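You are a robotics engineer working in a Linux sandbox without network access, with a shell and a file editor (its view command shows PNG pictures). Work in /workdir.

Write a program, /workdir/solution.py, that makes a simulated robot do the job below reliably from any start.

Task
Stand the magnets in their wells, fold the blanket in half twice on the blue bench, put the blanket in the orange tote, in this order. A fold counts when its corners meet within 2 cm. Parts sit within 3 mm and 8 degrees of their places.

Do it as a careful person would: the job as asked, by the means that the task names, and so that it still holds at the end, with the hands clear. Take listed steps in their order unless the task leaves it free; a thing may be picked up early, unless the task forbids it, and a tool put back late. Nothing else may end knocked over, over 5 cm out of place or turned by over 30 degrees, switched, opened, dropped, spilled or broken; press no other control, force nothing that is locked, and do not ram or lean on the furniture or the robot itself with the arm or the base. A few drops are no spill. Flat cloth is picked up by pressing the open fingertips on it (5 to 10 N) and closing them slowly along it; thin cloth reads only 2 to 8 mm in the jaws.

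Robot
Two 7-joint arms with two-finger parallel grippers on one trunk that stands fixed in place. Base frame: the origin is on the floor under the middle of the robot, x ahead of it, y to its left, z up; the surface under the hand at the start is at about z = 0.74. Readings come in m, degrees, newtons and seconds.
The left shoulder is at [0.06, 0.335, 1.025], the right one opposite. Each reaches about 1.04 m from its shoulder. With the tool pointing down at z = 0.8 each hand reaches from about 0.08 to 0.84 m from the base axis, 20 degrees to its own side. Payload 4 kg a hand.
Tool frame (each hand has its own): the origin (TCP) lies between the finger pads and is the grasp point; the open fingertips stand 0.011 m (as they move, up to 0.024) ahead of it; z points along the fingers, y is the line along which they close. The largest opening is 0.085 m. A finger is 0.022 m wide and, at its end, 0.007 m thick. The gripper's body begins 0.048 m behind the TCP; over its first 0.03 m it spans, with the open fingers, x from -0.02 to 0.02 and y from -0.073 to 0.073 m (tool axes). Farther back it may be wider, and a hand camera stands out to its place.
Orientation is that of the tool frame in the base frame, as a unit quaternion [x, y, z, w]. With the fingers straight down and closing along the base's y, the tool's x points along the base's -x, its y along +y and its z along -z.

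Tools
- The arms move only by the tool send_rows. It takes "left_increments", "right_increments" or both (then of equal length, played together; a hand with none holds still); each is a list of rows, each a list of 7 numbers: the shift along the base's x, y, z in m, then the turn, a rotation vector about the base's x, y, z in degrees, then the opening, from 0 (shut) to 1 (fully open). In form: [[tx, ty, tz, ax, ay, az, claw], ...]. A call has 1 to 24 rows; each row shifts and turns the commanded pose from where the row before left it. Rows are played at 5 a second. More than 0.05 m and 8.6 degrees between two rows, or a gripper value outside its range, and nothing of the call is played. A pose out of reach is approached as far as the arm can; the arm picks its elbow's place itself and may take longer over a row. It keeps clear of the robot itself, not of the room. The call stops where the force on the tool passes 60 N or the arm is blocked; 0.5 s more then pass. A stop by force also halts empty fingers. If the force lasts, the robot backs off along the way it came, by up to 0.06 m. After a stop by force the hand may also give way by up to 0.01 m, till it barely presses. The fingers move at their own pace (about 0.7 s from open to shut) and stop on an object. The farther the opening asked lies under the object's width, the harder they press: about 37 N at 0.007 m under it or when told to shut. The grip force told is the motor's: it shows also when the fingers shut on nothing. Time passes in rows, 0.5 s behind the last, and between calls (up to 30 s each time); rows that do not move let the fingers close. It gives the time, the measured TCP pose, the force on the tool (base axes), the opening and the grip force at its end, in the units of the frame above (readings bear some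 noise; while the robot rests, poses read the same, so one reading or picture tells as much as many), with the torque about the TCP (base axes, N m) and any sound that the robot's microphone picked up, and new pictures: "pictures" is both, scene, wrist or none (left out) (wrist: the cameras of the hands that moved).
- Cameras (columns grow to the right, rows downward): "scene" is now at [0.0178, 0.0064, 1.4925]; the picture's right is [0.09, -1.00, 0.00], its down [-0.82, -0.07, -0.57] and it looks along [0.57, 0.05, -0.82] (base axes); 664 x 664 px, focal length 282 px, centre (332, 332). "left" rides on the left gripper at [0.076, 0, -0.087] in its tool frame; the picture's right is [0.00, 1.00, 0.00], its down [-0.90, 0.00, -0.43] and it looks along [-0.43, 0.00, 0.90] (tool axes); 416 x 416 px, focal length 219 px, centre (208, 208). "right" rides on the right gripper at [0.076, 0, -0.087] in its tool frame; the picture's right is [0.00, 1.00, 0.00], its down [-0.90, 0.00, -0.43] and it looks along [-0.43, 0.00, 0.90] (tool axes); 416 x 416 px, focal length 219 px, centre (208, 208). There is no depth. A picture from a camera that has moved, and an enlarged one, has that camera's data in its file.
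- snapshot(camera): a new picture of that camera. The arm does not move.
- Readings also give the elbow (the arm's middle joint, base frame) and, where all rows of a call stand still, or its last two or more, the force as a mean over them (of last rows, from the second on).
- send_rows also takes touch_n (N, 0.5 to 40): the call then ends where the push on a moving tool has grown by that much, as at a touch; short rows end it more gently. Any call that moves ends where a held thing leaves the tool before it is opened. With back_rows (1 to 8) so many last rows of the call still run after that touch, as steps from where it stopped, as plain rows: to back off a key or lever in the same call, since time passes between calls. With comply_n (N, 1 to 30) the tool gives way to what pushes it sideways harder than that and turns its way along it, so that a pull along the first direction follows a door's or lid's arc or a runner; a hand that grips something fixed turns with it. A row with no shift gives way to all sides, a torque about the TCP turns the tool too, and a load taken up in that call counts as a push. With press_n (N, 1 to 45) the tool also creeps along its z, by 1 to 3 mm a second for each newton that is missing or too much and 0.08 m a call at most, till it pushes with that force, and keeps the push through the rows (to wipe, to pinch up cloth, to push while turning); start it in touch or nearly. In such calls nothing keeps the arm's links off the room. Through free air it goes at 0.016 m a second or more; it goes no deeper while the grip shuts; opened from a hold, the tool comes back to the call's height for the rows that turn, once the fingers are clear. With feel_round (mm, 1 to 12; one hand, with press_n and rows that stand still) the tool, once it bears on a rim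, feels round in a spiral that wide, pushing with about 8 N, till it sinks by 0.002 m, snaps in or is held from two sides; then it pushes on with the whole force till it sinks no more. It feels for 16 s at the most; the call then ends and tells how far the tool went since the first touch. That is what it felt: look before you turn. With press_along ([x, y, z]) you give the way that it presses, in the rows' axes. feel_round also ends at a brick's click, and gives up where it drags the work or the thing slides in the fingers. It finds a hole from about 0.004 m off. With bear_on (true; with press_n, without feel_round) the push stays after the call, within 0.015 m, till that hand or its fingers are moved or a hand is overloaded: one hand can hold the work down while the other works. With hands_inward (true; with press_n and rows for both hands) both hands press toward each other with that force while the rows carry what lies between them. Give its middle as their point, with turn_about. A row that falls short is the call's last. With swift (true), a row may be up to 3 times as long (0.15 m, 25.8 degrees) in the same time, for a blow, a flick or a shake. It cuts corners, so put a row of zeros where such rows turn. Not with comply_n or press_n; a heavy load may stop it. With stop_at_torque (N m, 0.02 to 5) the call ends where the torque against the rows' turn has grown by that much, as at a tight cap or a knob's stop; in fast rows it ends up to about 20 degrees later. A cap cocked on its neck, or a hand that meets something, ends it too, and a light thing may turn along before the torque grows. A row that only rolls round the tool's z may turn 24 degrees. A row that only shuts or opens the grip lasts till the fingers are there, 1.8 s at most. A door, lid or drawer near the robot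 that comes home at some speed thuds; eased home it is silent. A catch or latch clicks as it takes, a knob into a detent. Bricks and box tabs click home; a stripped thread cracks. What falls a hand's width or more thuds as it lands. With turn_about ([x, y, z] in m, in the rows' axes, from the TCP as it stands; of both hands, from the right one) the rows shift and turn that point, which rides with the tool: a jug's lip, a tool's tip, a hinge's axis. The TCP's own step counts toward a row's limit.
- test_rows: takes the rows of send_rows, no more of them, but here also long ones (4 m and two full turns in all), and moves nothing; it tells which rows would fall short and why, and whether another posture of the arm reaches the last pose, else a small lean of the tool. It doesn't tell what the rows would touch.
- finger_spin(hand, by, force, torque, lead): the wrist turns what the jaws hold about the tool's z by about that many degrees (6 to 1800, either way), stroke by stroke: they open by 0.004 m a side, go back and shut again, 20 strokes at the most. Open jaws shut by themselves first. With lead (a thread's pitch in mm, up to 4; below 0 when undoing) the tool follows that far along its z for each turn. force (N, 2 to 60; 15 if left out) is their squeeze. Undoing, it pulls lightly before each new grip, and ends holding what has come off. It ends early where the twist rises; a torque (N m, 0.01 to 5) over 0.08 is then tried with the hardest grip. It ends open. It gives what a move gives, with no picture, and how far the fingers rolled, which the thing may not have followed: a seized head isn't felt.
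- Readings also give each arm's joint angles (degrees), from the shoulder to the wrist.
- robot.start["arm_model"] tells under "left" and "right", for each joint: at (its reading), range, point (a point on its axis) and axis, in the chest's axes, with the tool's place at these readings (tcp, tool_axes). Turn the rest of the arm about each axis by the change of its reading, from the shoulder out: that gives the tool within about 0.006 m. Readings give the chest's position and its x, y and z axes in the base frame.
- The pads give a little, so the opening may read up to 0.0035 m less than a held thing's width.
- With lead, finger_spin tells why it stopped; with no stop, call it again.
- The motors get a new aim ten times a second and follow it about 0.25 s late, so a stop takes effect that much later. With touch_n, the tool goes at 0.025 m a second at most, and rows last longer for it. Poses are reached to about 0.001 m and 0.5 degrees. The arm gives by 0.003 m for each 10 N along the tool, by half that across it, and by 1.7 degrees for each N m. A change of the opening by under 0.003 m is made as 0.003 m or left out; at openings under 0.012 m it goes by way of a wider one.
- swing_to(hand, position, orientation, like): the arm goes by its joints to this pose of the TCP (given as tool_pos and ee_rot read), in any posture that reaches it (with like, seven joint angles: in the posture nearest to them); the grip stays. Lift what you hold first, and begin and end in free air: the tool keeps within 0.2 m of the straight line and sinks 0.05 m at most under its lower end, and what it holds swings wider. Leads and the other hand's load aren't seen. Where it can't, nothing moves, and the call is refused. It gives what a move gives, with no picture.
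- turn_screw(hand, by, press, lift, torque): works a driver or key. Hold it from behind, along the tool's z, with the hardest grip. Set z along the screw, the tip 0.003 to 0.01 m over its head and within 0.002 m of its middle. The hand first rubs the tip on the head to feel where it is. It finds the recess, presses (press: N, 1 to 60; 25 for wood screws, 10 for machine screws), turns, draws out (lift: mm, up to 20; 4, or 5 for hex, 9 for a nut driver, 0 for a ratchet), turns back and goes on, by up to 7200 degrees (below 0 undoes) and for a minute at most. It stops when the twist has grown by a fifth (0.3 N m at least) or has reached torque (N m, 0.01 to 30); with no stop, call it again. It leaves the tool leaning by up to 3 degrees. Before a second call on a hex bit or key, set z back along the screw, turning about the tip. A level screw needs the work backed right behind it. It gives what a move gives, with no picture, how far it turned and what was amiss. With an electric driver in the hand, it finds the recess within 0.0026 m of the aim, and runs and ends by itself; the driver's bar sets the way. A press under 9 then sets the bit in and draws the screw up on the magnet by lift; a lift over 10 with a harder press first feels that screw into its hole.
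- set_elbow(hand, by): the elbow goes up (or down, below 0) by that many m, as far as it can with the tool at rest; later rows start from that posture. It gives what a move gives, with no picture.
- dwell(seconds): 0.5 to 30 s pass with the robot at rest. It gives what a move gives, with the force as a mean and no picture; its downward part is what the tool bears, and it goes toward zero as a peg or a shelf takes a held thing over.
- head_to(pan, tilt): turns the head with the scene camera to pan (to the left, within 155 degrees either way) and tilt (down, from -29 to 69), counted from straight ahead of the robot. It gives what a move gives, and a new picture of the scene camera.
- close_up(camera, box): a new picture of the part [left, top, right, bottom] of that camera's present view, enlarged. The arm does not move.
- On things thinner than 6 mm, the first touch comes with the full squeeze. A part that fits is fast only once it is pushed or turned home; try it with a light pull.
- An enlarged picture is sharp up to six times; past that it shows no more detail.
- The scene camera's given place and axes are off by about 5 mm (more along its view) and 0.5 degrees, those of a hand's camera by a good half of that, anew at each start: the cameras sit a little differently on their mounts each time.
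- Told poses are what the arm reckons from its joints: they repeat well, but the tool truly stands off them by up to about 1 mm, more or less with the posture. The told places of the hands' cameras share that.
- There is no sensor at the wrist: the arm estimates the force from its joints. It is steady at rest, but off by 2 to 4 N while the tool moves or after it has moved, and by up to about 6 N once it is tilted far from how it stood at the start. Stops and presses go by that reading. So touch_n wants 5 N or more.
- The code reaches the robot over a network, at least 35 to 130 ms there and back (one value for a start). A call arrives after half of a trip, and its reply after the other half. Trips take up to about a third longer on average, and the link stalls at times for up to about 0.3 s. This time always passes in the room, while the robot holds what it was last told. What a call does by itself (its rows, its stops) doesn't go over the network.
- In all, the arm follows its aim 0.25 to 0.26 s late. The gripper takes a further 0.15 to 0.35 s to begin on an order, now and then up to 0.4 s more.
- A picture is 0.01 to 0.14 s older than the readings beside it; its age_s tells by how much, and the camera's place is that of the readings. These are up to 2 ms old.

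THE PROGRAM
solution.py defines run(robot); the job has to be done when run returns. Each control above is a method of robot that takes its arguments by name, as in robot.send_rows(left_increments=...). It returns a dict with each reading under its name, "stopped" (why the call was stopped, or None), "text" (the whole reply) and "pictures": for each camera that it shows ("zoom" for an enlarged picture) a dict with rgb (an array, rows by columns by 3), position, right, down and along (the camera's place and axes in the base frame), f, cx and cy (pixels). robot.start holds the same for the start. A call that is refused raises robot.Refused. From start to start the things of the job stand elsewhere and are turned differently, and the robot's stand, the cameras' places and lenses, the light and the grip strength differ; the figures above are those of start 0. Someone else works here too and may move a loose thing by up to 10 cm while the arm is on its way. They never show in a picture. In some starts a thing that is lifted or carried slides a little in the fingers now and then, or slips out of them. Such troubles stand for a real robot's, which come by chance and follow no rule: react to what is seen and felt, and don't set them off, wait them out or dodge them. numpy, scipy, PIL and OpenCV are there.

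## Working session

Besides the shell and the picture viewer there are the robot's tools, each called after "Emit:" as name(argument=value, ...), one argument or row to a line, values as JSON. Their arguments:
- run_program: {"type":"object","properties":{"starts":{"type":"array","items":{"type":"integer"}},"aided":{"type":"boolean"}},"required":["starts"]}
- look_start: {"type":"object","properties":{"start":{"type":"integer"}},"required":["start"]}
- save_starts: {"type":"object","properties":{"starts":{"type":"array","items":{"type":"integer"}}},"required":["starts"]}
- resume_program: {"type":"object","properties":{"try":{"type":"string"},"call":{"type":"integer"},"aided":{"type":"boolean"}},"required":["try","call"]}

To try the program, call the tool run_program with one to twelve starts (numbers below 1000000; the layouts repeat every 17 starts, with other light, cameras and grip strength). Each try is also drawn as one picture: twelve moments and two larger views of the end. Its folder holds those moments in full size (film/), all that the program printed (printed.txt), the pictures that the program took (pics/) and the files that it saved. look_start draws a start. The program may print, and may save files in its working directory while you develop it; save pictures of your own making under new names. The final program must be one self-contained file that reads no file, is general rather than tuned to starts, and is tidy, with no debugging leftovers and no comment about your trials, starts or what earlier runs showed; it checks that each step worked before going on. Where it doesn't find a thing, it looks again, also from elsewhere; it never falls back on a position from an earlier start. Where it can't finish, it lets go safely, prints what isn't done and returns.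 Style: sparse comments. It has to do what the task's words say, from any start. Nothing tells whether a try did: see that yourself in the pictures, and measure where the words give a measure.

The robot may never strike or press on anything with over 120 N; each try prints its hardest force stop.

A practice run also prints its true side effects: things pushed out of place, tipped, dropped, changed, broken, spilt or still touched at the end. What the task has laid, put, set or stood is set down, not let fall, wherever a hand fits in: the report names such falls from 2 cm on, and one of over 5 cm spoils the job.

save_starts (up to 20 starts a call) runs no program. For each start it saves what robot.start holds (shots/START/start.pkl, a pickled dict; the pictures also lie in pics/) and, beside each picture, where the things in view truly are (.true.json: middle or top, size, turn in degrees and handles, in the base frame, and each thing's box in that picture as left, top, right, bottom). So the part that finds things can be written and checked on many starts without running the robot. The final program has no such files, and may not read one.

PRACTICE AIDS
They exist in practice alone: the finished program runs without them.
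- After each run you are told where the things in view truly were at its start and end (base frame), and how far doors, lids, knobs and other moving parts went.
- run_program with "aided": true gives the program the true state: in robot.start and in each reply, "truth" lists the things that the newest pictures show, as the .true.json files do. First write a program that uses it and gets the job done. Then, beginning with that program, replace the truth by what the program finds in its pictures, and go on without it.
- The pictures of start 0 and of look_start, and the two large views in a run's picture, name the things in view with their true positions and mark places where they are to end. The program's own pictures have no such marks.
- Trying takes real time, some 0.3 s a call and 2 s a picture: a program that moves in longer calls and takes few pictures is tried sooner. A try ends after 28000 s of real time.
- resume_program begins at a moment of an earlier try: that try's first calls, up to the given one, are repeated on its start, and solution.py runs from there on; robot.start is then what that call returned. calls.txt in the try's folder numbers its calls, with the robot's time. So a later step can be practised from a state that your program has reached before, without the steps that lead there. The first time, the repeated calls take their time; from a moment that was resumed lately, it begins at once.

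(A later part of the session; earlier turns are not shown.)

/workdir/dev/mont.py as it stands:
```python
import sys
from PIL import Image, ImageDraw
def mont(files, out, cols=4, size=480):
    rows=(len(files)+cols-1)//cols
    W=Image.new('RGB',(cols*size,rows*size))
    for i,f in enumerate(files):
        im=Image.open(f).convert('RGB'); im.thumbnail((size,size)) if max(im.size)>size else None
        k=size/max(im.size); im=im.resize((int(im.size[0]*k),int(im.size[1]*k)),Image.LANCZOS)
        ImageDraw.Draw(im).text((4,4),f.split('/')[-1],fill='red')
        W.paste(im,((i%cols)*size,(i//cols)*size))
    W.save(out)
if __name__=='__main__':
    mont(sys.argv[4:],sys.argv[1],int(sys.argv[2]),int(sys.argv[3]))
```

Emit:
run_program(
  starts=[0,1,2,3,4,5,7,9,12,13,14,15],
  aided=true,
)

```text
start 0: the program ran to its end; ended at 302 s after 100 calls; force stops 0; side effects: spark blanket is still touched; picture: runs/061_start0/film.png
truly, at the start (base frame, m): magnet middle [0.465, -0.28, 0.757], turned -68.0 degrees; magnet middle [0.524, -0.27, 0.757], turned -90.0 degrees; magnet middle [0.585, -0.275, 0.757], turned -85.0 degrees; magnet middle [0.642, -0.289, 0.757], turned -78.0 degrees; magnet middle [0.853, -0.202, 0.757], turned 141.0 degrees; blanket middle [0.613, 0.373, 0.76], its own corners [[0.459, 0.328, 0.741], [0.58, 0.3, 0.741], [0.656, 0.43, 0.741], [0.667, 0.32, 0.741]], 25% lying open; orange tote top [0.647, -0.115, 0.744], turned -90.0 degrees; small wire spool middle [0.55, -0.478, 0.769], turned -90.0 degrees; spool washer middle [0.66, -0.435, 0.745], turned -90.0 degrees; tote middle [0.62, -0.115, 0.756], turned -90.0 degrees; brake disc middle [0.66, -0.51, 0.745], turned -90.0 degrees; brake spring middle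 [0.71, -0.575, 0.75], turned -90.0 degrees
truly, at the end (base frame, m): magnet middle [0.465, -0.28, 0.757], turned -68.0 degrees; magnet middle [0.524, -0.27, 0.757], turned -90.0 degrees; magnet middle [0.585, -0.275, 0.757], turned -85.0 degrees; magnet middle [0.642, -0.289, 0.757], turned -78.0 degrees; magnet middle [0.853, -0.202, 0.757], turned 141.0 degrees; blanket middle [0.694, 0.246, 1.045], its own corners [[0.652, 0.129, 0.799], [0.733, 0.372, 0.851], [0.668, 0.341, 1.249], [0.644, 0.089, 1.229]], 12% lying open; blue bench top [0.725, 0.384, 0.74], turned 90.0 degrees; orange tote top [0.647, -0.115, 0.744], turned -90.0 degrees

start 1: the program ran to its end; ended at 302 s after 101 calls; force stops 0; side effects: spark blanket is still touched; picture: runs/061_start1/film.png
truly, at the start (base frame, m): magnet middle [0.575, -0.422, 0.757], turned 58.0 degrees; magnet middle [0.352, -0.42, 0.757], turned 84.0 degrees; magnet middle [0.464, -0.437, 0.757], turned -59.0 degrees; magnet middle [0.646, -0.451, 0.757], turned -143.0 degrees; magnet middle [0.78, -0.303, 0.757], turned -150.0 degrees; blanket middle [0.621, 0.149, 0.76], its own corners [[0.463, 0.176, 0.741], [0.582, 0.106, 0.741], [0.682, 0.225, 0.746], [0.626, 0.102, 0.741]], 23% lying open; blue bench top [0.625, 0.234, 0.74], turned 90.0 degrees; orange tote top [0.548, -0.265, 0.744], turned -90.0 degrees; spool washer middle [0.56, -0.585, 0.745], turned -90.0 degrees; small wire spool middle [0.45, -0.628, 0.769], turned -90.0 degrees; tote middle [0.52, -0.265, 0.756], turned -90.0 degrees; brake disc middle [0.56, -0.66, 0.745], turned -90.0 degrees; brake spring middle [0.61, -0.725, 0.75], turned -90.0 degrees; wing nut middle [0.61, -0.795, 0.75], turned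 -90.0 degrees
truly, at the end (base frame, m): magnet middle [0.575, -0.422, 0.757], turned 58.0 degrees; magnet middle [0.352, -0.42, 0.757], turned 84.0 degrees; magnet middle [0.464, -0.437, 0.757], turned -59.0 degrees; magnet middle [0.646, -0.451, 0.757], turned -143.0 degrees; magnet middle [0.78, -0.303, 0.757], turned -150.0 degrees; blanket middle [0.538, 0.122, 0.895], its own corners [[0.496, -0.174, 0.968], [0.551, 0.049, 0.741], [0.501, 0.419, 0.962], [0.518, 0.198, 0.741]], 14% lying open; blue bench top [0.625, 0.234, 0.74], turned 90.0 degrees; orange tote top [0.548, -0.265, 0.744], turned -90.0 degrees; firebrick liner middle [0.64, 0.474, 0.803], turned -90.0 degrees; firebrick liner middle [0.64, 0.526, 0.803], turned -90.0 degrees; flue top middle [0.5, 0.497, 0.75], turned -90.0 degrees; tote middle [0.52, -0.265, 0.756], turned -90.0 degrees; liner comb middle [0.64, 0.5, 0.752], turned -90.0 degrees; fire grate middle [0.38, 0.5, 0.752], turned 0.0 degrees; burner foot plate middle [0.525, 0.675, 0.746], turned -90.0 degrees; leaflet middle [0.823, 0.675, 0.873], turned -90.0 degrees

start 2: the program ran to its end; ended at 283 s after 98 calls; force stops 0; side effects: spark blanket is still touched; picture: runs/061_start2/film.png
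truly, at the start (base frame, m): magnet middle [0.494, -0.23, 0.757], turned -92.0 degrees; magnet middle [0.55, -0.253, 0.757], turned 2.0 degrees; magnet middle [0.622, -0.236, 0.757], turned -80.0 degrees; magnet middle [0.886, -0.148, 0.757], turned -121.0 degrees; magnet middle [0.778, -0.253, 0.757], turned -119.0 degrees; blanket middle [0.64, 0.321, 0.765], its own corners [[0.501, 0.353, 0.741], [0.606, 0.287, 0.741], [0.72, 0.382, 0.741], [0.679, 0.27, 0.756]], 19% lying open; blue bench top [0.725, 0.434, 0.74], turned 90.0 degrees; orange tote top [0.648, -0.065, 0.744], turned -90.0 degrees; tote middle [0.62, -0.065, 0.756], turned -90.0 degrees; small wire spool middle [0.55, -0.428, 0.769], turned -90.0 degrees; spool washer middle [0.66, -0.385, 0.745], turned -90.0 degrees; brake disc middle [0.66, -0.46, 0.745], turned -90.0 degrees; brake spring middle [0.71, -0.525, 0.75], turned -90.0 degrees
truly, at the end (base frame, m): magnet middle [0.494, -0.23, 0.757], turned -92.0 degrees; magnet middle [0.55, -0.253, 0.757], turned 2.0 degrees; magnet middle [0.622, -0.236, 0.757], turned -80.0 degrees; magnet middle [0.886, -0.148, 0.757], turned -121.0 degrees; magnet middle [0.778, -0.253, 0.757], turned -119.0 degrees; blanket middle [0.624, 0.172, 0.786], its own corners [[0.564, 0.301, 0.741], [0.703, 0.316, 0.741], [0.617, 0.17, 0.744], [0.603, 0.008, 0.951]], 22% lying open; blue bench top [0.725, 0.434, 0.74], turned 90.0 degrees; orange tote top [0.648, -0.065, 0.744], turned -90.0 degrees; firebrick liner middle [0.74, 0.674, 0.803], turned -90.0 degrees; tote middle [0.62, -0.065, 0.756], turned -90.0 degrees; firebrick liner middle [0.74, 0.726, 0.803], turned -90.0 degrees; flue top middle [0.6, 0.697, 0.75], turned -90.0 degrees; liner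 comb middle [0.74, 0.7, 0.752], turned -90.0 degrees; fire grate middle [0.48, 0.7, 0.752], turned 0.0 degrees; burner foot plate middle [0.625, 0.875, 0.746], turned -90.0 degrees

start 3: the program ran to its end; ended at 301 s after 102 calls; force stops 0; side effects: spark blanket is still touched; picture: runs/061_start3/film.png
truly, at the start (base frame, m): magnet middle [0.471, -0.334, 0.757], turned -115.0 degrees; magnet middle [0.526, -0.323, 0.757], turned -81.0 degrees; magnet middle [0.625, -0.342, 0.757], turned -108.0 degrees; magnet middle [0.689, -0.344, 0.757], turned -30.0 degrees; magnet middle [0.783, -0.338, 0.757], turned -167.0 degrees; blanket middle [0.68, 0.36, 0.762], its own corners [[0.526, 0.327, 0.741], [0.646, 0.288, 0.741], [0.743, 0.435, 0.741], [0.685, 0.331, 0.774]], 24% lying open; blue bench top [0.725, 0.334, 0.74], turned 90.0 degrees; orange tote top [0.648, -0.165, 0.744], turned -90.0 degrees; tote middle [0.62, -0.165, 0.756], turned -90.0 degrees; small wire spool middle [0.55, -0.528, 0.769], turned -90.0 degrees; spool washer middle [0.66, -0.485, 0.745], turned -90.0 degrees
truly, at the end (base frame, m): magnet middle [0.471, -0.334, 0.757], turned -115.0 degrees; magnet middle [0.526, -0.323, 0.757], turned -81.0 degrees; magnet middle [0.625, -0.342, 0.757], turned -108.0 degrees; magnet middle [0.689, -0.344, 0.757], turned -30.0 degrees; magnet middle [0.783, -0.338, 0.757], turned -167.0 degrees; blanket middle [0.533, 0.027, 1.195], its own corners [[0.53, 0.044, 1.285], [0.465, -0.025, 1.318], [0.519, -0.037, 0.972], [0.505, 0.019, 0.955]], 7% lying open; blue bench top [0.725, 0.334, 0.74], turned 90.0 degrees; orange tote top [0.648, -0.165, 0.744], turned -90.0 degrees; tote middle [0.62, -0.165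, 0.756], turned -90.0 degrees; small wire spool middle [0.55, -0.528, 0.769], turned -90.0 degrees; spool washer middle [0.66, -0.485, 0.745], turned -90.0 degrees; brake disc middle [0.66, -0.56, 0.745], turned -90.0 degrees

start 4: the program ran to its end; ended at 233 s after 81 calls; force stops 0; side effects: spark blanket is still touched; picture: runs/061_start4/film.png
truly, at the start (base frame, m): magnet middle [0.118, -0.632, 0.757], turned -135.0 degrees; magnet middle [0.089, -0.683, 0.757], turned 15.0 degrees; magnet middle [0.174, -0.711, 0.757], turned -128.0 degrees; magnet middle [0.056, -0.618, 0.757], turned 143.0 degrees; magnet middle [0.293, -0.823, 0.757], turned 54.0 degrees; blanket middle [0.622, -0.399, 0.764], its own corners [[0.52, -0.291, 0.741], [0.562, -0.413, 0.741], [0.712, -0.373, 0.751], [0.617, -0.429, 0.775]], 20% lying open; blue bench top [0.749, -0.347, 0.74], turned 45.0 degrees; orange tote top [0.341, -0.645, 0.744], turned -135.0 degrees; small wire spool middle [0.015, -0.833, 0.769], turned -135.0 degrees; spool washer middle [0.124, -0.88, 0.745], turned -135.0 degrees; tote middle [0.322, -0.626, 0.756], turned -135.0 degrees; brake disc middle [0.071, -0.933, 0.745], turned -135.0 degrees
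truly, at the end (base frame, m): magnet middle [0.118, -0.632, 0.757], turned -135.0 degrees; magnet middle [0.089, -0.683, 0.757], turned 15.0 degrees; magnet middle [0.174, -0.711, 0.757], turned -128.0 degrees; magnet middle [0.056, -0.618, 0.757], turned 143.0 degrees; magnet middle [0.293, -0.823, 0.757], turned 54.0 degrees; blanket middle [0.657, -0.407, 1.029], its own corners [[0.55, -0.336, 0.784], [0.64, -0.525, 0.834], [0.663, -0.5, 1.2], [0.533, -0.278, 1.225]], 13% lying open; blue bench top [0.749, -0.347, 0.74], turned 45.0 degrees; orange tote top [0.341, -0.645, 0.744], turned -135.0 degrees

start 5: the program ran to its end; ended at 301 s after 100 calls; force stops 0; side effects: spark blanket is still touched; picture: runs/061_start5/film.png
truly, at the start (base frame, m): magnet middle [0.425, -0.43, 0.757], turned -90.0 degrees; magnet middle [0.477, -0.434, 0.757], turned -71.0 degrees; magnet middle [0.64, -0.44, 0.757], turned 102.0 degrees; magnet middle [0.377, -0.431, 0.757], turned 89.0 degrees; magnet middle [0.888, -0.389, 0.757], turned -118.0 degrees; blanket middle [0.578, 0.116, 0.764], its own corners [[0.439, 0.112, 0.741], [0.537, 0.081, 0.741], [0.62, 0.202, 0.741], [0.702, 0.179, 0.768]], 20% lying open; blue bench top [0.675, 0.234, 0.74], turned 90.0 degrees; orange tote top [0.598, -0.265, 0.744], turned -90.0 degrees; spool washer middle [0.61, -0.585, 0.745], turned -90.0 degrees; small wire spool middle [0.5, -0.628, 0.769], turned -90.0 degrees; tote middle [0.57, -0.265, 0.756], turned -90.0 degrees; brake disc middle [0.61, -0.66, 0.745], turned -90.0 degrees; brake spring middle [0.66, -0.725, 0.75], turned -90.0 degrees; wing nut middle [0.66, -0.795, 0.75], turned -90.0 degrees
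truly, at the end (base frame, m): magnet middle [0.425, -0.43, 0.757], turned -90.0 degrees; magnet middle [0.477, -0.434, 0.757], turned -71.0 degrees; magnet middle [0.64, -0.44, 0.757], turned 102.0 degrees; magnet middle [0.377, -0.431, 0.757], turned 89.0 degrees; magnet middle [0.888, -0.389, 0.757], turned -118.0 degrees; blanket middle [0.786, -0.007, 0.81], its own corners [[0.849, -0.092, 1.012], [0.845, -0.11, 0.743], [0.647, 0.177, 0.751], [0.711, -0.008, 0.741]], 25% lying open; blue bench top [0.675, 0.234, 0.74], turned 90.0 degrees; orange tote top [0.598, -0.265, 0.744], turned -90.0 degrees; firebrick liner middle [0.69, 0.526, 0.803], turned -90.0 degrees; firebrick liner middle [0.69, 0.474, 0.803], turned -90.0 degrees; fire grate middle [0.43, 0.5, 0.752], turned 0.0 degrees; flue top middle [0.55, 0.497, 0.75], turned -90.0 degrees; liner comb middle [0.69, 0.5, 0.752], turned -90.0 degrees; burner foot plate middle [0.575, 0.675, 0.746], turned -90.0 degrees; window plate middle [0.65, 0.806, 0.801], turned 0.0 degrees; upper pot bar middle [0.48, 0.825, 0.762], turned 0.0 degrees

start 7: the program ran to its end; ended at 302 s after 98 calls; force stops 0; side effects: spark blanket is still touched; picture: runs/061_start7/film.png
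truly, at the start (base frame, m): magnet middle [0.383, -0.619, 0.757], turned -81.0 degrees; magnet middle [0.45, -0.63, 0.757], turned -93.0 degrees; magnet middle [0.521, -0.64, 0.757], turned -110.0 degrees; magnet middle [0.626, -0.649, 0.757], turned 128.0 degrees; magnet middle [0.79, -0.635, 0.757], turned 82.0 degrees; blanket middle [0.647, -0.032, 0.764], its own corners [[0.502, -0.005, 0.741], [0.597, -0.083, 0.741], [0.716, 0.001, 0.743], [0.658, -0.046, 0.776]], 22% lying open; blue bench top [0.625, 0.034, 0.74], turned 90.0 degrees; orange tote top [0.548, -0.465, 0.744], turned -90.0 degrees; tote middle [0.52, -0.465, 0.756], turned -90.0 degrees; spool washer middle [0.56, -0.785, 0.745], turned -90.0 degrees; small wire spool middle [0.45, -0.828, 0.769], turned -90.0 degrees; fire grate middle [0.38, 0.3, 0.752], turned 0.0 degrees; brake disc middle [0.56, -0.86, 0.745], turned -90.0 degrees; flue top middle [0.5, 0.297, 0.75], turned -90.0 degrees
truly, at the end (base frame, m): magnet middle [0.383, -0.619, 0.757], turned -81.0 degrees; magnet middle [0.45, -0.63, 0.757], turned -93.0 degrees; magnet middle [0.521, -0.64, 0.757], turned -110.0 degrees; magnet middle [0.626, -0.649, 0.757], turned 128.0 degrees; magnet middle [0.79, -0.635, 0.757], turned 82.0 degrees; blanket middle [0.57, -0.174, 0.754], its own corners [[0.457, -0.112, 0.749], [0.546, 0.061, 0.741], [0.404, -0.202, 0.785], [0.594, -0.424, 0.746]], 39% lying open; blue bench top [0.625, 0.034, 0.74], turned 90.0 degrees; orange tote top [0.548, -0.465, 0.744], turned -90.0 degrees; tote middle [0.52, -0.465, 0.756], turned -90.0 degrees; spool washer middle [0.56, -0.785, 0.745], turned -90.0 degrees

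start 9: the program ran to its end; ended at 300 s after 105 calls; force stops 0; side effects: spark blanket is still touched; picture: runs/061_start9/film.png
truly, at the start (base frame, m): magnet middle [0.514, -0.682, 0.757], turned -70.0 degrees; magnet middle [0.336, -0.682, 0.757], turned 54.0 degrees; magnet middle [0.782, -0.639, 0.757], turned -75.0 degrees; magnet middle [0.451, -0.679, 0.757], turned 142.0 degrees; magnet middle [0.697, -0.604, 0.757], turned -121.0 degrees; blanket middle [0.542, -0.132, 0.761], its own corners [[0.39, -0.113, 0.741], [0.503, -0.157, 0.741], [0.607, -0.084, 0.741], [0.527, -0.178, 0.744]], 23% lying open; blue bench top [0.575, -0.016, 0.74], turned 90.0 degrees; orange tote top [0.497, -0.515, 0.744], turned -90.0 degrees; tote middle [0.47, -0.515, 0.756], turned -90.0 degrees; fire grate middle [0.33, 0.25, 0.752], turned 0.0 degrees; spool washer middle [0.51, -0.835, 0.745], turned -90.0 degrees; flue top middle [0.45, 0.247, 0.75], turned -90.0 degrees; firebrick liner middle [0.59, 0.224, 0.803], turned -90.0 degrees; small wire spool middle [0.4, -0.878, 0.769], turned -90.0 degrees; firebrick liner middle [0.59, 0.276, 0.803], turned -90.0 degrees; brake disc middle [0.51, -0.91, 0.745], turned -90.0 degrees
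truly, at the end (base frame, m): magnet middle [0.514, -0.682, 0.757], turned -70.0 degrees; magnet middle [0.336, -0.682, 0.757], turned 54.0 degrees; magnet middle [0.782, -0.639, 0.757], turned -75.0 degrees; magnet middle [0.451, -0.679, 0.757], turned 142.0 degrees; magnet middle [0.697, -0.604, 0.757], turned -121.0 degrees; blanket middle [0.174, -0.186, 1.014], its own corners [[0.109, -0.269, 0.907], [0.152, -0.402, 1.068], [0.166, -0.1, 0.811], [0.168, 0.114, 1.061]], 22% lying open; blue bench top [0.575, -0.016, 0.74], turned 90.0 degrees; orange tote top [0.497, -0.515, 0.744], turned -90.0 degrees; fire grate middle [0.33, 0.25, 0.752], turned 0.0 degrees; tote middle [0.47, -0.515, 0.756], turned -90.0 degrees

start 12: the program ran to its end; ended at 182 s after 62 calls; force stops 0; side effects: spark blanket is still touched; picture: runs/061_start12/film.png
truly, at the start (base frame, m): magnet middle [0.352, -0.437, 0.757], turned 57.0 degrees; magnet middle [0.507, -0.418, 0.757], turned -75.0 degrees; magnet middle [0.617, -0.434, 0.757], turned 1.0 degrees; magnet middle [0.558, -0.445, 0.757], turned -91.0 degrees; magnet middle [0.72, -0.42, 0.757], turned 174.0 degrees; blanket middle [0.614, 0.114, 0.763], its own corners [[0.463, 0.073, 0.741], [0.595, 0.067, 0.741], [0.648, 0.197, 0.744], [0.634, 0.077, 0.761]], 21% lying open; blue bench top [0.625, 0.234, 0.74], turned 90.0 degrees; orange tote top [0.547, -0.265, 0.744], turned -90.0 degrees; small wire spool middle [0.45, -0.628, 0.769], turned -90.0 degrees; spool washer middle [0.56, -0.585, 0.745], turned -90.0 degrees; brake disc middle [0.56, -0.66, 0.745], turned -90.0 degrees; tote middle [0.52, -0.265, 0.756], turned -90.0 degrees; brake spring middle [0.61, -0.725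, 0.75], turned -90.0 degrees
truly, at the end (base frame, m): magnet middle [0.352, -0.437, 0.757], turned 57.0 degrees; magnet middle [0.507, -0.418, 0.757], turned -75.0 degrees; magnet middle [0.617, -0.434, 0.757], turned 1.0 degrees; magnet middle [0.558, -0.445, 0.757], turned -91.0 degrees; magnet middle [0.72, -0.42, 0.757], turned 174.0 degrees; blanket middle [0.543, 0.106, 0.91], its own corners [[0.576, 0.213, 0.741], [0.51, 0.367, 0.923], [0.505, 0.006, 0.766], [0.503, -0.069, 0.95]], 21% lying open; blue bench top [0.625, 0.234, 0.74], turned 90.0 degrees; orange tote top [0.547, -0.265, 0.744], turned -90.0 degrees; firebrick liner middle [0.64, 0.474, 0.803], turned -90.0 degrees; firebrick liner middle [0.64, 0.526, 0.803], turned -90.0 degrees; tote middle [0.52, -0.265, 0.756], turned -90.0 degrees; flue top middle [0.5, 0.497, 0.75], turned -90.0 degrees; liner comb middle [0.64, 0.5, 0.752], turned -90.0 degrees; fire grate middle [0.38, 0.5, 0.752], turned 0.0 degrees; burner foot plate middle [0.525, 0.675, 0.746], turned -90.0 degrees

start 13: the program ran to its end; ended at 301 s after 98 calls; force stops 0; side effects: spark blanket is still touched; picture: runs/061_start13/film.png
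truly, at the start (base frame, m): magnet middle [0.593, -0.337, 0.757], turned -62.0 degrees; magnet middle [0.446, -0.322, 0.757], turned 61.0 degrees; magnet middle [0.514, -0.332, 0.757], turned -58.0 degrees; magnet middle [0.847, -0.289, 0.757], turned -79.0 degrees; magnet middle [0.764, -0.321, 0.757], turned -75.0 degrees; blanket middle [0.657, 0.248, 0.761], its own corners [[0.514, 0.231, 0.741], [0.618, 0.191, 0.741], [0.706, 0.341, 0.741], [0.697, 0.222, 0.785]], 21% lying open; blue bench top [0.725, 0.334, 0.74], turned 90.0 degrees; orange tote top [0.648, -0.165, 0.744], turned -90.0 degrees; tote middle [0.62, -0.165, 0.756], turned -90.0 degrees; small wire spool middle [0.55, -0.528, 0.769], turned -90.0 degrees; spool washer middle [0.66, -0.485, 0.745], turned -90.0 degrees; brake disc middle [0.66, -0.56, 0.745], turned -90.0 degrees; brake spring middle [0.71, -0.625, 0.75], turned -90.0 degrees
truly, at the end (base frame, m): magnet middle [0.593, -0.337, 0.757], turned -62.0 degrees; magnet middle [0.446, -0.322, 0.757], turned 61.0 degrees; magnet middle [0.514, -0.332, 0.757], turned -58.0 degrees; magnet middle [0.847, -0.289, 0.757], turned -79.0 degrees; magnet middle [0.764, -0.321, 0.757], turned -75.0 degrees; blanket middle [0.689, 0.345, 0.796], its own corners [[0.516, 0.172, 0.741], [0.594, 0.313, 0.741], [0.718, 0.482, 1.009], [0.694, 0.423, 0.741]], 21% lying open; blue bench top [0.725, 0.334, 0.74], turned 90.0 degrees; orange tote top [0.648, -0.165, 0.744], turned -90.0 degrees; firebrick liner middle [0.74, 0.574, 0.803], turned -90.0 degrees; firebrick liner middle [0.74, 0.626, 0.803], turned -90.0 degrees; liner comb middle [0.74, 0.6, 0.752], turned -90.0 degrees; flue top middle [0.6, 0.597, 0.75], turned -90.0 degrees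; small wire spool middle [0.55, -0.528, 0.769], turned -90.0 degrees; tote middle [0.62, -0.165, 0.756], turned -90.0 degrees; spool washer middle [0.66, -0.485, 0.745], turned -90.0 degrees; fire grate middle [0.48, 0.6, 0.752], turned 0.0 degrees

start 14: the program ran to its end; ended at 198 s after 67 calls; force stops 0; side effects: none; picture: runs/061_start14/film.png
truly, at the start (base frame, m): magnet middle [0.446, -0.398, 0.757], turned -44.0 degrees; magnet middle [0.526, -0.384, 0.757], turned -37.0 degrees; magnet middle [0.61, -0.38, 0.757], turned -103.0 degrees; magnet middle [0.666, -0.382, 0.757], turned -92.0 degrees; magnet middle [0.776, -0.392, 0.757], turned -81.0 degrees; blanket middle [0.66, 0.293, 0.762], its own corners [[0.518, 0.248, 0.741], [0.635, 0.244, 0.741], [0.69, 0.373, 0.743], [0.679, 0.256, 0.757]], 22% lying open; blue bench top [0.725, 0.284, 0.74], turned 90.0 degrees; orange tote top [0.648, -0.215, 0.744], turned -90.0 degrees; small wire spool middle [0.55, -0.578, 0.769], turned -90.0 degrees; spool washer middle [0.66, -0.535, 0.745], turned -90.0 degrees; tote middle [0.62, -0.215, 0.756], turned -90.0 degrees; brake disc middle [0.66, -0.61, 0.745], turned -90.0 degrees; brake spring middle [0.71, -0.675, 0.75], turned -90.0 degrees
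truly, at the end (base frame, m): magnet middle [0.446, -0.398, 0.757], turned -44.0 degrees; magnet middle [0.526, -0.384, 0.757], turned -37.0 degrees; magnet middle [0.61, -0.38, 0.757], turned -103.0 degrees; magnet middle [0.666, -0.382, 0.757], turned -92.0 degrees; magnet middle [0.776, -0.392, 0.757], turned -81.0 degrees; blanket middle [0.638, 0.106, 0.744], its own corners [[0.452, -0.065, 0.741], [0.416, 0.227, 0.761], [0.831, 0.088, 0.742], [0.892, -0.024, 0.741]], 70% lying open; blue bench top [0.725, 0.284, 0.74], turned 90.0 degrees; orange tote top [0.648, -0.215, 0.744], turned -90.0 degrees; tote middle [0.62, -0.215, 0.756], turned -90.0 degrees; small wire spool middle [0.55, -0.578, 0.769], turned -90.0 degrees; spool washer middle [0.66, -0.535, 0.745], turned -90.0 degrees; brake disc middle [0.66, -0.61, 0.745], turned -90.0 degrees

start 15: the program ran to its end; ended at 302 s after 103 calls; force stops 0; side effects: spark blanket is still touched; picture: runs/061_start15/film.png
truly, at the start (base frame, m): magnet middle [0.505, -0.431, 0.757], turned -141.0 degrees; magnet middle [0.909, -0.353, 0.757], turned -84.0 degrees; magnet middle [0.585, -0.427, 0.757], turned -69.0 degrees; magnet middle [0.679, -0.433, 0.757], turned -93.0 degrees; magnet middle [0.749, -0.461, 0.757], turned -172.0 degrees; blanket middle [0.625, 0.162, 0.761], its own corners [[0.487, 0.107, 0.741], [0.625, 0.114, 0.741], [0.644, 0.267, 0.752], [0.639, 0.113, 0.741]], 22% lying open; blue bench top [0.725, 0.234, 0.74], turned 90.0 degrees; orange tote top [0.647, -0.265, 0.744], turned -90.0 degrees; tote middle [0.62, -0.265, 0.756], turned -90.0 degrees; small wire spool middle [0.55, -0.628, 0.769], turned -90.0 degrees; spool washer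 middle [0.66, -0.585, 0.745], turned -90.0 degrees; brake disc middle [0.66, -0.66, 0.745], turned -90.0 degrees
truly, at the end (base frame, m): magnet middle [0.505, -0.431, 0.757], turned -141.0 degrees; magnet middle [0.909, -0.353, 0.757], turned -84.0 degrees; magnet middle [0.585, -0.427, 0.757], turned -69.0 degrees; magnet middle [0.679, -0.433, 0.757], turned -93.0 degrees; magnet middle [0.749, -0.461, 0.757], turned -172.0 degrees; blanket middle [0.779, 0.007, 0.803], its own corners [[0.793, -0.089, 0.75], [0.83, -0.118, 0.997], [0.686, -0.02, 0.743], [0.663, 0.209, 0.741]], 29% lying open; blue bench top [0.725, 0.234, 0.74], turned 90.0 degrees; orange tote top [0.647, -0.265, 0.744], turned -90.0 degrees; firebrick liner middle [0.74, 0.474, 0.803], turned -90.0 degrees; flue top middle [0.6, 0.497, 0.75], turned -90.0 degrees; liner comb middle [0.74, 0.5, 0.752], turned -90.0 degrees; firebrick liner middle [0.74, 0.526, 0.803], turned -90.0 degrees; fire grate middle [0.48, 0.5, 0.752], turned 0.0 degrees; tote middle [0.62, -0.265, 0.756], turned -90.0 degrees
```

```bash
cd /workdir; for d in runs/061_start*; do echo "== $d"; grep -E '^## (STAGE|SETBACK|stretch|size|Trace)|Error' $d/log.txt | cut -c1-170; done
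```

```text
== runs/061_start0
## stretch 0.5080093797409692
## stretch 0.43331254948923176
## stretch 0.5653101674815114
## stretch 0.5516523756880125
## Traceback (most recent call last):
    if s.t > s.cap: raise TimeoutError('cap')
TimeoutError: cap
== runs/061_start1
## stretch 0.43993647728818586
## stretch 0.5435062691670802
## stretch 0.5337015599927362
## stretch 0.5434285804417585
## stretch 0.5502639410711065
## Traceback (most recent call last):
    if s.t > s.cap: raise TimeoutError('cap')
TimeoutError: cap
== runs/061_start12
## stretch 0.32471598764106757
## stretch 0.41402675035430747
## stretch 0.410636485922802
## stretch 0.4951993882581349
## SETBACK found no two opposite corners 181.7 hold_diagonal<hold_short_edge<run
== runs/061_start13
## stretch 0.5809644941022577
## stretch 0.5202615040716115
## stretch 0.517660728426702
## stretch 0.5601342557323953
## Traceback (most recent call last):
    if s.t > s.cap: raise TimeoutError('cap')
TimeoutError: cap
== runs/061_start14
## stretch 0.5720572704725269
## stretch 0.5798133927085107
## stretch 0.29135989575130683
## STAGE edge 179.5
## size [-60.4585 -24.5924] [-109.7418  -55.5596] [7.0741 3.0482 1.4964 1.56  ] [ 0.8581  0.2181  0.4437  0.2303  0.8891 -0.0252  0.4409 -0.0691]
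## SETBACK the blanket does not lie as it should 197.2 measure<spread<run
== runs/061_start15
## stretch 0.5616084537682903
## stretch 0.39456715624481686
## stretch 0.5579486970418005
## stretch 0.5264928447121682
## Traceback (most recent call last):
    if s.t > s.cap: raise TimeoutError('cap')
TimeoutError: cap
== runs/061_start2
## stretch 0.3414669621748306
## stretch 0.4558942288905126
## stretch 0.5179838516468952
## stretch 0.5770036640455453
## stretch 0.5454838946092831
## SETBACK the blanket slipped out 282.9 check_hold<stretch<hold_diagonal<hold_short_edge<run
== runs/061_start3
## stretch 0.4941672245218958
## stretch 0.5645762956450703
## stretch 0.517860071383105
## stretch 0.5217215408588778
## stretch 0.44499119298518736
## Traceback (most recent call last):
    if s.t > s.cap: raise TimeoutError('cap')
TimeoutError: cap
== runs/061_start4
## stretch 0.5260777125741637
## stretch 0.504337628205922
## stretch 0.5363765719496748
## SETBACK a hand did not get to its place 233.0 glide<carry<hold_short_edge<run
== runs/061_start5
## stretch 0.5359143206312267
## stretch 0.4841506023920272
## stretch 0.42558008269191666
## stretch 0.5049908873479714
## stretch 0.4964653269086461
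## Traceback (most recent call last):
    if s.t > s.cap: raise TimeoutError('cap')
TimeoutError: cap
== runs/061_start7
## stretch 0.5243557742652262
## stretch 0.5677350771900462
## stretch 0.5820997419344502
## stretch 0.538231034773293
## Traceback (most recent call last):
    if s.t > s.cap: raise TimeoutError('cap')
TimeoutError: cap
== runs/061_start9
## stretch 0.4274222359629421
## stretch 0.4818519199160962
## stretch 0.519835349078955
## stretch 0.430882625897935
## stretch 0.3582331242086096
## stretch 0.5259877994929157
## Traceback (most recent call last):
    if s.t > s.cap: raise TimeoutError('cap')
TimeoutError: cap
```

```bash
cd /workdir && for s in 0 1 13 14; do echo "== $s"; grep -E '^## +(STAGE|SETBACK|tail|flap|stretch|size|TRUE)' runs/061_start$s/log.txt | awk '/^## (tail|flap|stretch|size)/{print; getline; print}' | sed -E 's/array//g; s/([0-9]\.[0-9]{3})[0-9]+/\1/g' | cut -c1-200; done
```

```text
== 0
## tail (0.126, -0.049) -8.000 True
##      TRUE [145, 271, 166, 243, 323, 136] [[802, 443, 230], [807, 473, 88], [696, 241, 1], [728, 404, 1]] top 1.055
## stretch 0.508
##      TRUE [205, 443, 331, 357, 515, 175] [[566, 502, 210], [597, 385, 44], [614, -10, 245], [619, 216, 3]] top 1.01
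## flap [(([ 0.096, -0.038]), True, 0.283), (([ 0.096, -0.038]), True, 0.283), (([ 0.096, -0.038]), True, 0.283), (([ 0.331, -0.305]), False, 0.073)]
##      TRUE [248, 407, 303, 389, 536, 161] [[733, 523, 1], [539, 368, 13], [685, 0, 111], [498, 212, 1]] top 0.851
## tail (0.122, 0.093) -33.979 True
##      TRUE [185, 109, 283, 351, 116, 273] [[589, 356, 1], [734, 471, 1], [705, 366, 12], [801, 451, 265]] top 1.012
## stretch 0.433
##      TRUE [237, 419, 238, 455, 509, 442] [[601, 29, 201], [506, 116, 1], [684, 496, 16], [587, 483, 234]] top 0.974
## tail (-0.030, 0.068) -17.530 True
##      TRUE [238, 413, 203, 321, 473, 210] [[850, 21, 238], [823, 9, 1], [627, 373, 13], [713, 189, 1]] top 1.014
## stretch 0.565
##      TRUE [294, 446, 292, 438, 599, 183] [[593, -34, 209], [639, 174, 6], [574, 565, 212], [628, 357, 13]] top 0.977
## flap [(([0.114, 0.151]), True, 0.215), (([0.114, 0.151]), True, 0.215), (([0.114, 0.151]), True, 0.215), (([0.123, 0.158]), False, 0.203)]
##      TRUE [259, 400, 227, 422, 536, 208] [[733, 38, 1], [524, 191, 1], [650, 561, 86], [514, 399, 2]] top 0.849
## tail (0.046, 0.077) 14.712 True
##      TRUE [203, 255, 272, 335, 176, 423] [[646, 117, 6], [693, 315, 1], [821, 94, 4], [834, 15, 264]] top 1.02
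## tail (0.038, 0.081) 14.653 True
##      TRUE [214, 267, 272, 334, 176, 432] [[646, 115, 6], [687, 325, 1], [821, 94, 4], [834, 15, 264]] top 1.02
## stretch 0.551
##      TRUE [325, 407, 300, 425, 133, 600] [[563, 322, 1], [581, 560, 223], [591, 197, 38], [600, -40, 222]] top 0.975
## flap [(([ 0.098, -0.064]), True, 0.279), (([ 0.098, -0.065]), True, 0.279), (([0.063, 0.072]), True, 0.408), (([ 0.326, -0.331]), False, 0.074)]
##      TRUE [259, 323, 288, 414, 137, 485] [[464, 319, 8], [690, 446, 1], [498, 186, 8], [670, -30, 93]] top 0.843
== 1
## tail (0.077, 0.049) -18.102 True
##      TRUE [114, 235, 102, 273, 323, 185] [[541, 114, 1], [634, 181, 1], [775, 253, 176], [785, 177, 108]] top 1.031
## stretch 0.439
##      TRUE [304, 350, 148, 420, 504, 208] [[499, -125, 225], [584, 71, 8], [460, 371, 139], [535, 264, 69]] top 0.976
## tail (0.053, 0.064) 5.431 False
##      TRUE [249, 289, 76, 337, 404, 214] [[812, -159, 249], [793, -134, 1], [591, 73, 2], [643, 19, 17]] top 1.012
## stretch 0.543
##      TRUE [329, 395, 318, 435, 599, 137] [[497, -174, 224], [576, 85, 37], [508, 425, 227], [510, 200, 1]] top 0.984
## flap [(([0.11 , 0.093]), True, 0.246), (([0.11 , 0.093]), True, 0.246), (([0.11 , 0.093]), True, 0.246), (([0.269, 0.25 ]), False, 0.023)]
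##      TRUE [257, 346, 269, 381, 545, 124] [[590, -123, 1], [462, 101, 1], [576, 414, 98], [418, 217, 4]] top 0.855
## tail (0.061, 0.061) -11.659 True
##      TRUE [87, 183, 288, 394, 179, 387] [[567, 7, 1], [632, 65, 1], [709, -102, 4], [808, -152, 270]] top 1.01
## stretch 0.533
##      TRUE [311, 433, 279, 439, 198, 593] [[484, 210, 1], [512, 435, 214], [568, 37, 52], [500, -158, 240]] top 0.98
## flap [(([0.082, 0.082]), True, 0.398), (([ 0.159, -0.124]), True, 0.186), (([0.082, 0.082]), True, 0.398), (([ 0.286, -0.281]), False, 0.025)]
##      TRUE [335, 418, 211, 411, 220, 528] [[389, 204, 9], [689, 353, 1], [467, -2, 1], [572, -151, 109]] top 0.849
## tail (-0.014, 0.073) -23.384 False
##      TRUE [283, 309, 286, 305, 197, 461] [[642, -139, 11], [554, 130, 6], [813, -40, 3], [809, -152, 267]] top 1.011
## stretch 0.543
##      TRUE [299, 429, 320, 447, 216, 588] [[477, 216, 4], [512, 424, 217], [614, 51, 30], [501, -164, 239]] top 0.98
## flap [(([0.099, 0.118]), True, 0.239), (([0.099, 0.118]), True, 0.239), (([0.099, 0.118]), True, 0.239), (([0.268, 0.285]), False, 0.032)]
##      TRUE [263, 403, 130, 333, 215, 468] [[405, 241, 9], [586, 415, 88], [475, 37, 1], [576, -45, 1]] top 0.85
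## tail (0.038, 0.041) -8.378 True
##      TRUE [265, 245, 202, 306, 402, 103] [[809, -137, 258], [745, -110, 2], [569, 61, 2], [643, -127, 1]] top 1.02
## stretch 0.550
##      TRUE [322, 433, 313, 436, 593, 152] [[496, -174, 228], [551, 49, 1], [500, 419, 222], [518, 198, 1]] top 0.972
== 13
## tail (0.060, 0.046) -1.898 False
##      TRUE [194, 305, 261, 231, 400, 66] [[558, 229, 3], [728, 324, 1], [730, 478, 265], [726, 388, 20]] top 1.036
## stretch 0.580
##      TRUE [330, 442, 283, 436, 624, 182] [[613, -103, 226], [664, 140, 8], [611, 521, 227], [712, 298, 85]] top 0.982
## flap [(([ 0.126, -0.083]), True, 0.257), (([ 0.127, -0.083]), True, 0.257), (([ 0.126, -0.083]), True, 0.257), (([ 0.32 , -0.316]), False, 0.045)]
##      TRUE [285, 288, 119, 372, 432, 174] [[683, -93, 98], [543, 136, 1], [764, 322, 7], [659, 266, 1]] top 0.843
## tail (0.055, -0.025) -39.253 True
##      TRUE [272, 355, 202, 223, 188, 404] [[708, 386, 4], [717, 473, 262], [536, 310, 3], [677, 165, 3]] top 1.013
## stretch 0.520
##      TRUE [329, 431, 278, 325, 114, 577] [[625, 223, 52], [599, 498, 232], [572, 135, 1], [613, -77, 177]] top 0.975
## flap [(([ 0.048, -0.079]), True, 0.409), (([0.233, 0.188]), False, 0.085), (([ 0.048, -0.079]), True, 0.409), (([0.291, 0.268]), False, 0.018)]
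##      TRUE [297, 415, 354, 361, 124, 545] [[538, 241, 3], [669, 489, 103], [463, 142, 2], [769, -37, 1]] top 0.843
## tail (0.033, -0.042) -14.317 True
##      TRUE [272, 368, 147, 247, 206, 411] [[713, 405, 1], [717, 473, 265], [558, 269, 2], [660, 163, 1]] top 1.013
## stretch 0.517
##      TRUE [333, 431, 292, 334, 108, 558] [[614, 227, 39], [599, 498, 233], [570, 135, 1], [632, -59, 211]] top 0.974
## flap [(([ 0.055, -0.118]), True, 0.27), (([ 0.055, -0.118]), True, 0.27), (([ 0.055, -0.118]), True, 0.27), (([ 0.116, -0.172]), False, 0.191)]
##      TRUE [271, 397, 290, 299, 125, 451] [[552, 195, 2], [738, 393, 1], [469, 101, 1], [704, -50, 82]] top 0.841
## tail (0.004, 0.008) 0.263 False
##      TRUE [161, 312, 269, 289, 423, 129] [[586, 161, 1], [633, 315, 1], [721, 468, 259], [647, 444, 1]] top 1.01
## stretch 0.560
##      TRUE [329, 426, 328, 337, 618, 112] [[610, -105, 204], [620, 154, 1], [595, 513, 229], [626, 214, 96]] top 0.985
## flap [(([ 0.087, -0.089]), True, 0.413), (([0.288, 0.274]), False, 0.004), (([ 0.087, -0.089]), True, 0.413), (([0.288, 0.274]), False, 0.004)]
##      TRUE [280, 412, 295, 285, 554, 148] [[720, -43, 2], [501, 133, 1], [663, 500, 96], [618, 224, 2]] top 0.842
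== 14
## tail (0.085, -0.116) 15.441 False
##      TRUE [193, 292, 243, 263, 402, 111] [[659, 166, 8], [545, 322, 14], [596, 474, 259], [595, 421, 21]] top 1.038
## stretch 0.572
##      TRUE [338, 404, 303, 446, 597, 131] [[599, -144, 229], [637, 111, 9], [599, 453, 222], [632, 242, 7]] top 0.981
## flap [(([ 0.129, -0.049]), True, 0.279), (([ 0.134, -0.056]), True, 0.27), (([ 0.129, -0.049]), True, 0.279), (([ 0.309, -0.296]), False, 0.027)]
##      TRUE [294, 351, 226, 414, 562, 142] [[671, -134, 101], [532, 106, 1], [692, 419, 1], [544, 248, 1]] top 0.846
## tail (0.003, 0.077) -32.019 True
##      TRUE [262, 308, 258, 388, 176, 439] [[619, 488, 1], [582, 470, 260], [640, 313, 1], [449, 139, 4]] top 1.013
## stretch 0.579
##      TRUE [319, 440, 335, 450, 149, 613] [[629, 236, 8], [589, 463, 229], [615, 87, 1], [591, -150, 237]] top 0.977
## flap [(([0.101, 0.105]), True, 0.258), (([0.103, 0.107]), True, 0.256), (([ 0.086, -0.062]), True, 0.399), (([0.279, 0.282]), False, 0.011)]
##      TRUE [249, 400, 255, 379, 171, 526] [[510, 263, 4], [655, 446, 93], [493, 92, 1], [689, -72, 3]] top 0.838
## stretch 0.291
##      TRUE [317, 375, 135, 434, 390, 495] [[647, -56, 489], [641, 261, 483], [647, 114, 138], [630, 5, 59]] top 1.248
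## size [-60.458 -24.592] [-109.741  -55.559] [7.074 3.048 1.496 1.56  ] [ 0.858  0.218  0.443  0.230  0.889 -0.025  0.440 -0.069]
##      TRUE [294, 438, 127, 441, 408, 538] [[452, -65, 1], [416, 227, 21], [831, 88, 2], [892, -24, 1]] top 0.768
```

```bash
cd /workdir && grep -E '^\[' runs/061_start0/log.txt | cut -c1-90 | head -64; ls runs/061_start0/pics | head -50
```

```text
[1] swing_to swing<_run_code<_run_module_as_main t=8.1 real=10  | l [0.5529 0.4183 1.06  ]
[2] swing_to swing<_run_code<_run_module_as_main t=16.3 real=23  | r [ 0.5599 -0.3461  1.0
[3] snapshot look<_run_code<_run_module_as_main t=None real=24 left
[4] snapshot look<_run_code<_run_module_as_main t=None real=26 right
[5] snapshot look<sight_tote<_run_code t=None real=27 scene
[6] send_rows reach<view_at<survey_tote t=18.9 real=31 right | r [ 0.4806 -0.1686  1.0397]
[7] send_rows reach<survey_bench<_run_code t=21.3 real=36 scene+right | r [ 0.5601 -0.3459
[8] snapshot look<survey_bench<_run_code t=None real=37 left
[9] send_rows reach<view_at<inspect t=23.5 real=42 right+left | l [0.5405 0.3631 1.0699] F
[10] send_rows reach<take_any<_run_code t=26.0 real=46  | l [0.4888 0.3032 0.8601] F[0.3, 
[11] send_rows gather<pinch<take_any t=27.8 real=62  | l [0.4897 0.3033 0.7443] F[2.0, 1.0
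[12] send_rows gather<pinch<take_any t=30.0 real=77  | l [0.4912 0.3033 0.7376] F[-0.4, 0.
[13] send_rows gather<pinch<take_any t=32.6 real=94  | l [0.492  0.3034 0.743 ] F[1.3, 1.6
[14] send_rows grip<pinch<take_any t=38.2 real=121  | l [0.4917 0.3039 0.7429] F[0.4, 2.0,
[15] send_rows lift<pinch<take_any t=39.4 real=128  | l [0.4895 0.3033 0.762 ] F[-0.2, 2.3
[16] send_rows take_tail<hold_diagonal<hold_short_edge t=44.8 real=162  | l [0.4879 0.1013
[17] send_rows take_tail<hold_diagonal<hold_short_edge t=49.6 real=185  | l [0.8386 0.4584
[18] send_rows view_from<peek<take_tail t=53.8 real=202 right | r [0.5634 0.176  0.9574] F
[19] send_rows gather<pinch<pinch_end t=56.6 real=214  | r [0.7266 0.2663 0.7512] F[0.9, -
[20] send_rows gather<pinch<pinch_end t=58.0 real=220  | r [0.7273 0.2665 0.7469] F[-0.1, 
[21] send_rows gather<pinch<pinch_end t=60.9 real=232  | r [0.7282 0.2687 0.7487] F[0.7, 0
[22] send_rows grip<pinch<pinch_end t=66.5 real=261  | r [0.7284 0.2682 0.7485] F[1.0, 0.7
[23] send_rows lift<pinch<pinch_end t=67.7 real=268  | r [0.7258 0.2649 0.7612] F[1.7, -0.
[24] send_rows carry<hold_diagonal<hold_short_edge t=71.0 real=284  | l [0.6203 0.4147 0.9
[25] send_rows stretch<hold_diagonal<hold_short_edge t=75.8 real=306  | l [0.6201 0.5031 0
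[26] send_rows follow<take_flap<hold_short_edge t=79.9 real=321  | l [0.3283 0.4928 1.0709
[27] send_rows follow<take_flap<hold_short_edge t=85.4 real=342  | l [0.6889 0.493  0.8299
[28] send_rows grip<take_flap<hold_short_edge t=87.9 real=351  | l [0.6889 0.4938 0.8303] 
[29] send_rows view_from<peek<take_flap t=91.0 real=360 left | l [0.4487 0.2223 0.9692] F[
[30] send_rows gather<pinch<pinch_end t=93.5 real=367  | l [0.5374 0.2084 0.7462] F[-0.4, 
[31] send_rows gather<pinch<pinch_end t=94.9 real=371  | l [0.5384 0.2076 0.7412] F[-1.9, 
[32] send_rows gather<pinch<pinch_end t=97.7 real=379  | l [0.5393 0.2076 0.7429] F[-0.9, 
[33] send_rows grip<pinch<pinch_end t=103.3 real=393  | l [0.5391 0.2078 0.7427] F[-1.3, 1
[34] send_rows lift<pinch<pinch_end t=104.5 real=397  | l [0.5373 0.2079 0.7621] F[-0.6, 0
[35] send_rows grip<withdraw<take_tail t=107.1 real=403  | r [0.6924 0.0042 0.8296] F[1.2,
[36] send_rows rise<withdraw<take_tail t=109.1 real=409  | r [0.6925 0.005  0.9198] F[1.3,
[37] send_rows withdraw<take_tail<hold_diagonal t=111.9 real=417  | r [ 0.5579 -0.2934  1.
[38] send_rows take_tail<hold_diagonal<hold_short_edge t=116.9 real=436  | l [0.4877 0.101
[39] send_rows take_tail<hold_diagonal<hold_short_edge t=121.7 real=452  | l [0.8399 0.457
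[40] send_rows view_from<peek<take_tail t=125.3 real=462 right | r [0.5613 0.1771 0.956 ] 
[41] send_rows gather<pinch<pinch_end t=128.0 real=469  | r [0.6275 0.3514 0.7512] F[0.5, 
[42] send_rows gather<pinch<pinch_end t=129.4 real=473  | r [0.6287 0.3528 0.7466] F[1.1, 
[43] send_rows gather<pinch<pinch_end t=132.7 real=483  | r [0.629  0.3552 0.7485] F[0.7, 
[44] send_rows grip<pinch<pinch_end t=138.3 real=497  | r [0.63   0.3545 0.7488] F[0.0, 0.
[45] send_rows lift<pinch<pinch_end t=139.5 real=502  | r [0.628  0.3508 0.7614] F[1.8, 0.
[46] send_rows carry<hold_diagonal<hold_short_edge t=142.6 real=514  | l [0.619  0.4204 0.
[47] send_rows stretch<hold_diagonal<hold_short_edge t=145.6 real=527  | l [0.6187 0.4651 
[48] send_rows grip<withdraw<take_tail t=147.3 real=533  | l [0.6183 0.4659 0.96  ] F[0.2,
[49] send_rows withdraw<take_tail<hold_diagonal t=150.3 real=541  | l [0.4646 0.63   1.06 
[50] send_rows take_tail<hold_diagonal<hold_short_edge t=155.7 real=558  | r [0.5017 0.376
[51] send_rows take_tail<hold_diagonal<hold_short_edge t=160.5 real=572  | r [0.8572 0.024
[52] send_rows view_from<peek<take_tail t=163.8 real=581 left | l [0.59   0.245  0.9699] F
[53] send_rows gather<pinch<pinch_end t=167.0 real=589  | l [0.6317 0.3269 0.7462] F[-0.7,
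[54] send_rows gather<pinch<pinch_end t=168.4 real=592  | l [0.6331 0.3273 0.7407] F[-2.0,
[55] send_rows gather<pinch<pinch_end t=170.7 real=600  | l [0.6335 0.3265 0.7429] F[-0.1,
[56] send_rows grip<pinch<pinch_end t=176.3 real=616  | l [0.6334 0.3266 0.7427] F[0.4, 1.
[57] send_rows lift<pinch<pinch_end t=177.5 real=620  | l [0.6323 0.327  0.7614] F[-0.1, -
[58] send_rows carry<hold_diagonal<hold_short_edge t=180.4 real=631  | l [0.6188 0.4584 0.
[59] send_rows stretch<hold_diagonal<hold_short_edge t=184.6 real=646  | l [0.6187 0.5314 
[60] send_rows follow<take_flap<hold_short_edge t=188.7 real=659  | l [0.3278 0.5211 1.071
[61] send_rows follow<take_flap<hold_short_edge t=194.1 real=679  | l [0.6892 0.5216 0.829
[62] send_rows grip<take_flap<hold_short_edge t=195.9 real=685  | r [ 0.6925 -0.0248  0.82
[63] send_rows rise<peek<take_flap t=196.7 real=688  | r [ 0.6923 -0.0243  0.84  ] F[0.9, 
[64] send_rows view_from<peek<take_flap t=199.7 real=698 right | r [0.4693 0.2416 0.9695] 
000_left.json
000_left.png
000_right.json
000_right.png
000_scene.json
000_scene.png
005_left.json
005_left.png
006_right.json
006_right.png
007_scene.json
007_scene.png
008_right.json
008_right.png
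009_right.json
009_right.png
009_scene.json
009_scene.png
010_left.json
010_left.png
011_left.json
011_left.png
011_right.json
011_right.png
023_right.json
023_right.png
039_left.json
039_left.png
055_right.json
055_right.png
072_left.json
072_left.png
087_right.json
087_right.png
100_left.json
100_left.png
109_left.json
109_left.png
122_left.json
122_left.png
130_scene.json
130_scene.png
```

```bash
cd /workdir && sed -n '/^\[13\]/,/^\[16\]/p' runs/061_start0/log.txt | cut -c1-250; python3 dev/mont.py v/a.png 4 400 runs/061_start0/pics/{023_right,039_left,055_right,072_left,087_right,100_left,122_left,130_scene}.png runs/061_start1/pics/0[2-9]*.png; ls runs/061_start1/pics/*.png
```

```text
[13] send_rows gather<pinch<take_any t=32.6 real=94  | l [0.492  0.3034 0.743 ] F[1.3, 1.6, 7.8] gap 0.0112 g2.6 q[  2  37  -1 120   4  13  -3]
     c [[0.45, 0.319, 0.741], [0.583, 0.298, 0.741], [0.656, 0.431, 0.741], [0.667, 0.32, 0.741]] open 0.26 top 0.795
## pinch [(0.0112, 7.8)]
##      TRUE [134, 151, 111, 217, 234, 86] [[450, 319, 1], [583, 298, 1], [656, 431, 1], [667, 320, 1]] top 0.795
[14] send_rows grip<pinch<take_any t=38.2 real=121  | l [0.4917 0.3039 0.7429] F[0.4, 2.0, 8.8] gap 0.0028 g7.8 q[  2  37  -2 120   4  12  -3]
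     c [[0.463, 0.314, 0.741], [0.587, 0.295, 0.741], [0.656, 0.431, 0.741], [0.669, 0.318, 0.741]] open 0.26 top 0.794
[15] send_rows lift<pinch<take_any t=39.4 real=128  | l [0.4895 0.3033 0.762 ] F[-0.2, 2.3, -2.0] gap 0.0028 g8.1 q[  2  34  -2 120   4  16  -3]
     c [[0.437, 0.299, 0.751], [0.587, 0.294, 0.741], [0.656, 0.431, 0.741], [0.669, 0.318, 0.741]] open 0.26 top 0.811
[16] send_rows take_tail<hold_diagonal<hold_short_edge t=44.8 real=162  | l [0.4879 0.1013 1.3598] F[-2.4, 0.3, 0.4] gap 0.0028 g7.6 q[  8  -3 -17  64  -4  74   3]
runs/061_start1/pics/000_left.png
runs/061_start1/pics/000_right.png
runs/061_start1/pics/000_scene.png
runs/061_start1/pics/005_left.png
runs/061_start1/pics/006_right.png
runs/061_start1/pics/007_scene.png
runs/061_start1/pics/008_right.png
runs/061_start1/pics/009_right.png
runs/061_start1/pics/009_scene.png
runs/061_start1/pics/010_left.png
runs/061_start1/pics/011_left.png
runs/061_start1/pics/011_right.png
runs/061_start1/pics/026_right.png
runs/061_start1/pics/043_left.png
runs/061_start1/pics/059_right.png
runs/061_start1/pics/074_left.png
runs/061_start1/pics/089_left.png
runs/061_start1/pics/096_left.png
runs/061_start1/pics/110_right.png
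runs/061_start1/pics/123_left.png
runs/061_start1/pics/132_scene.png
```

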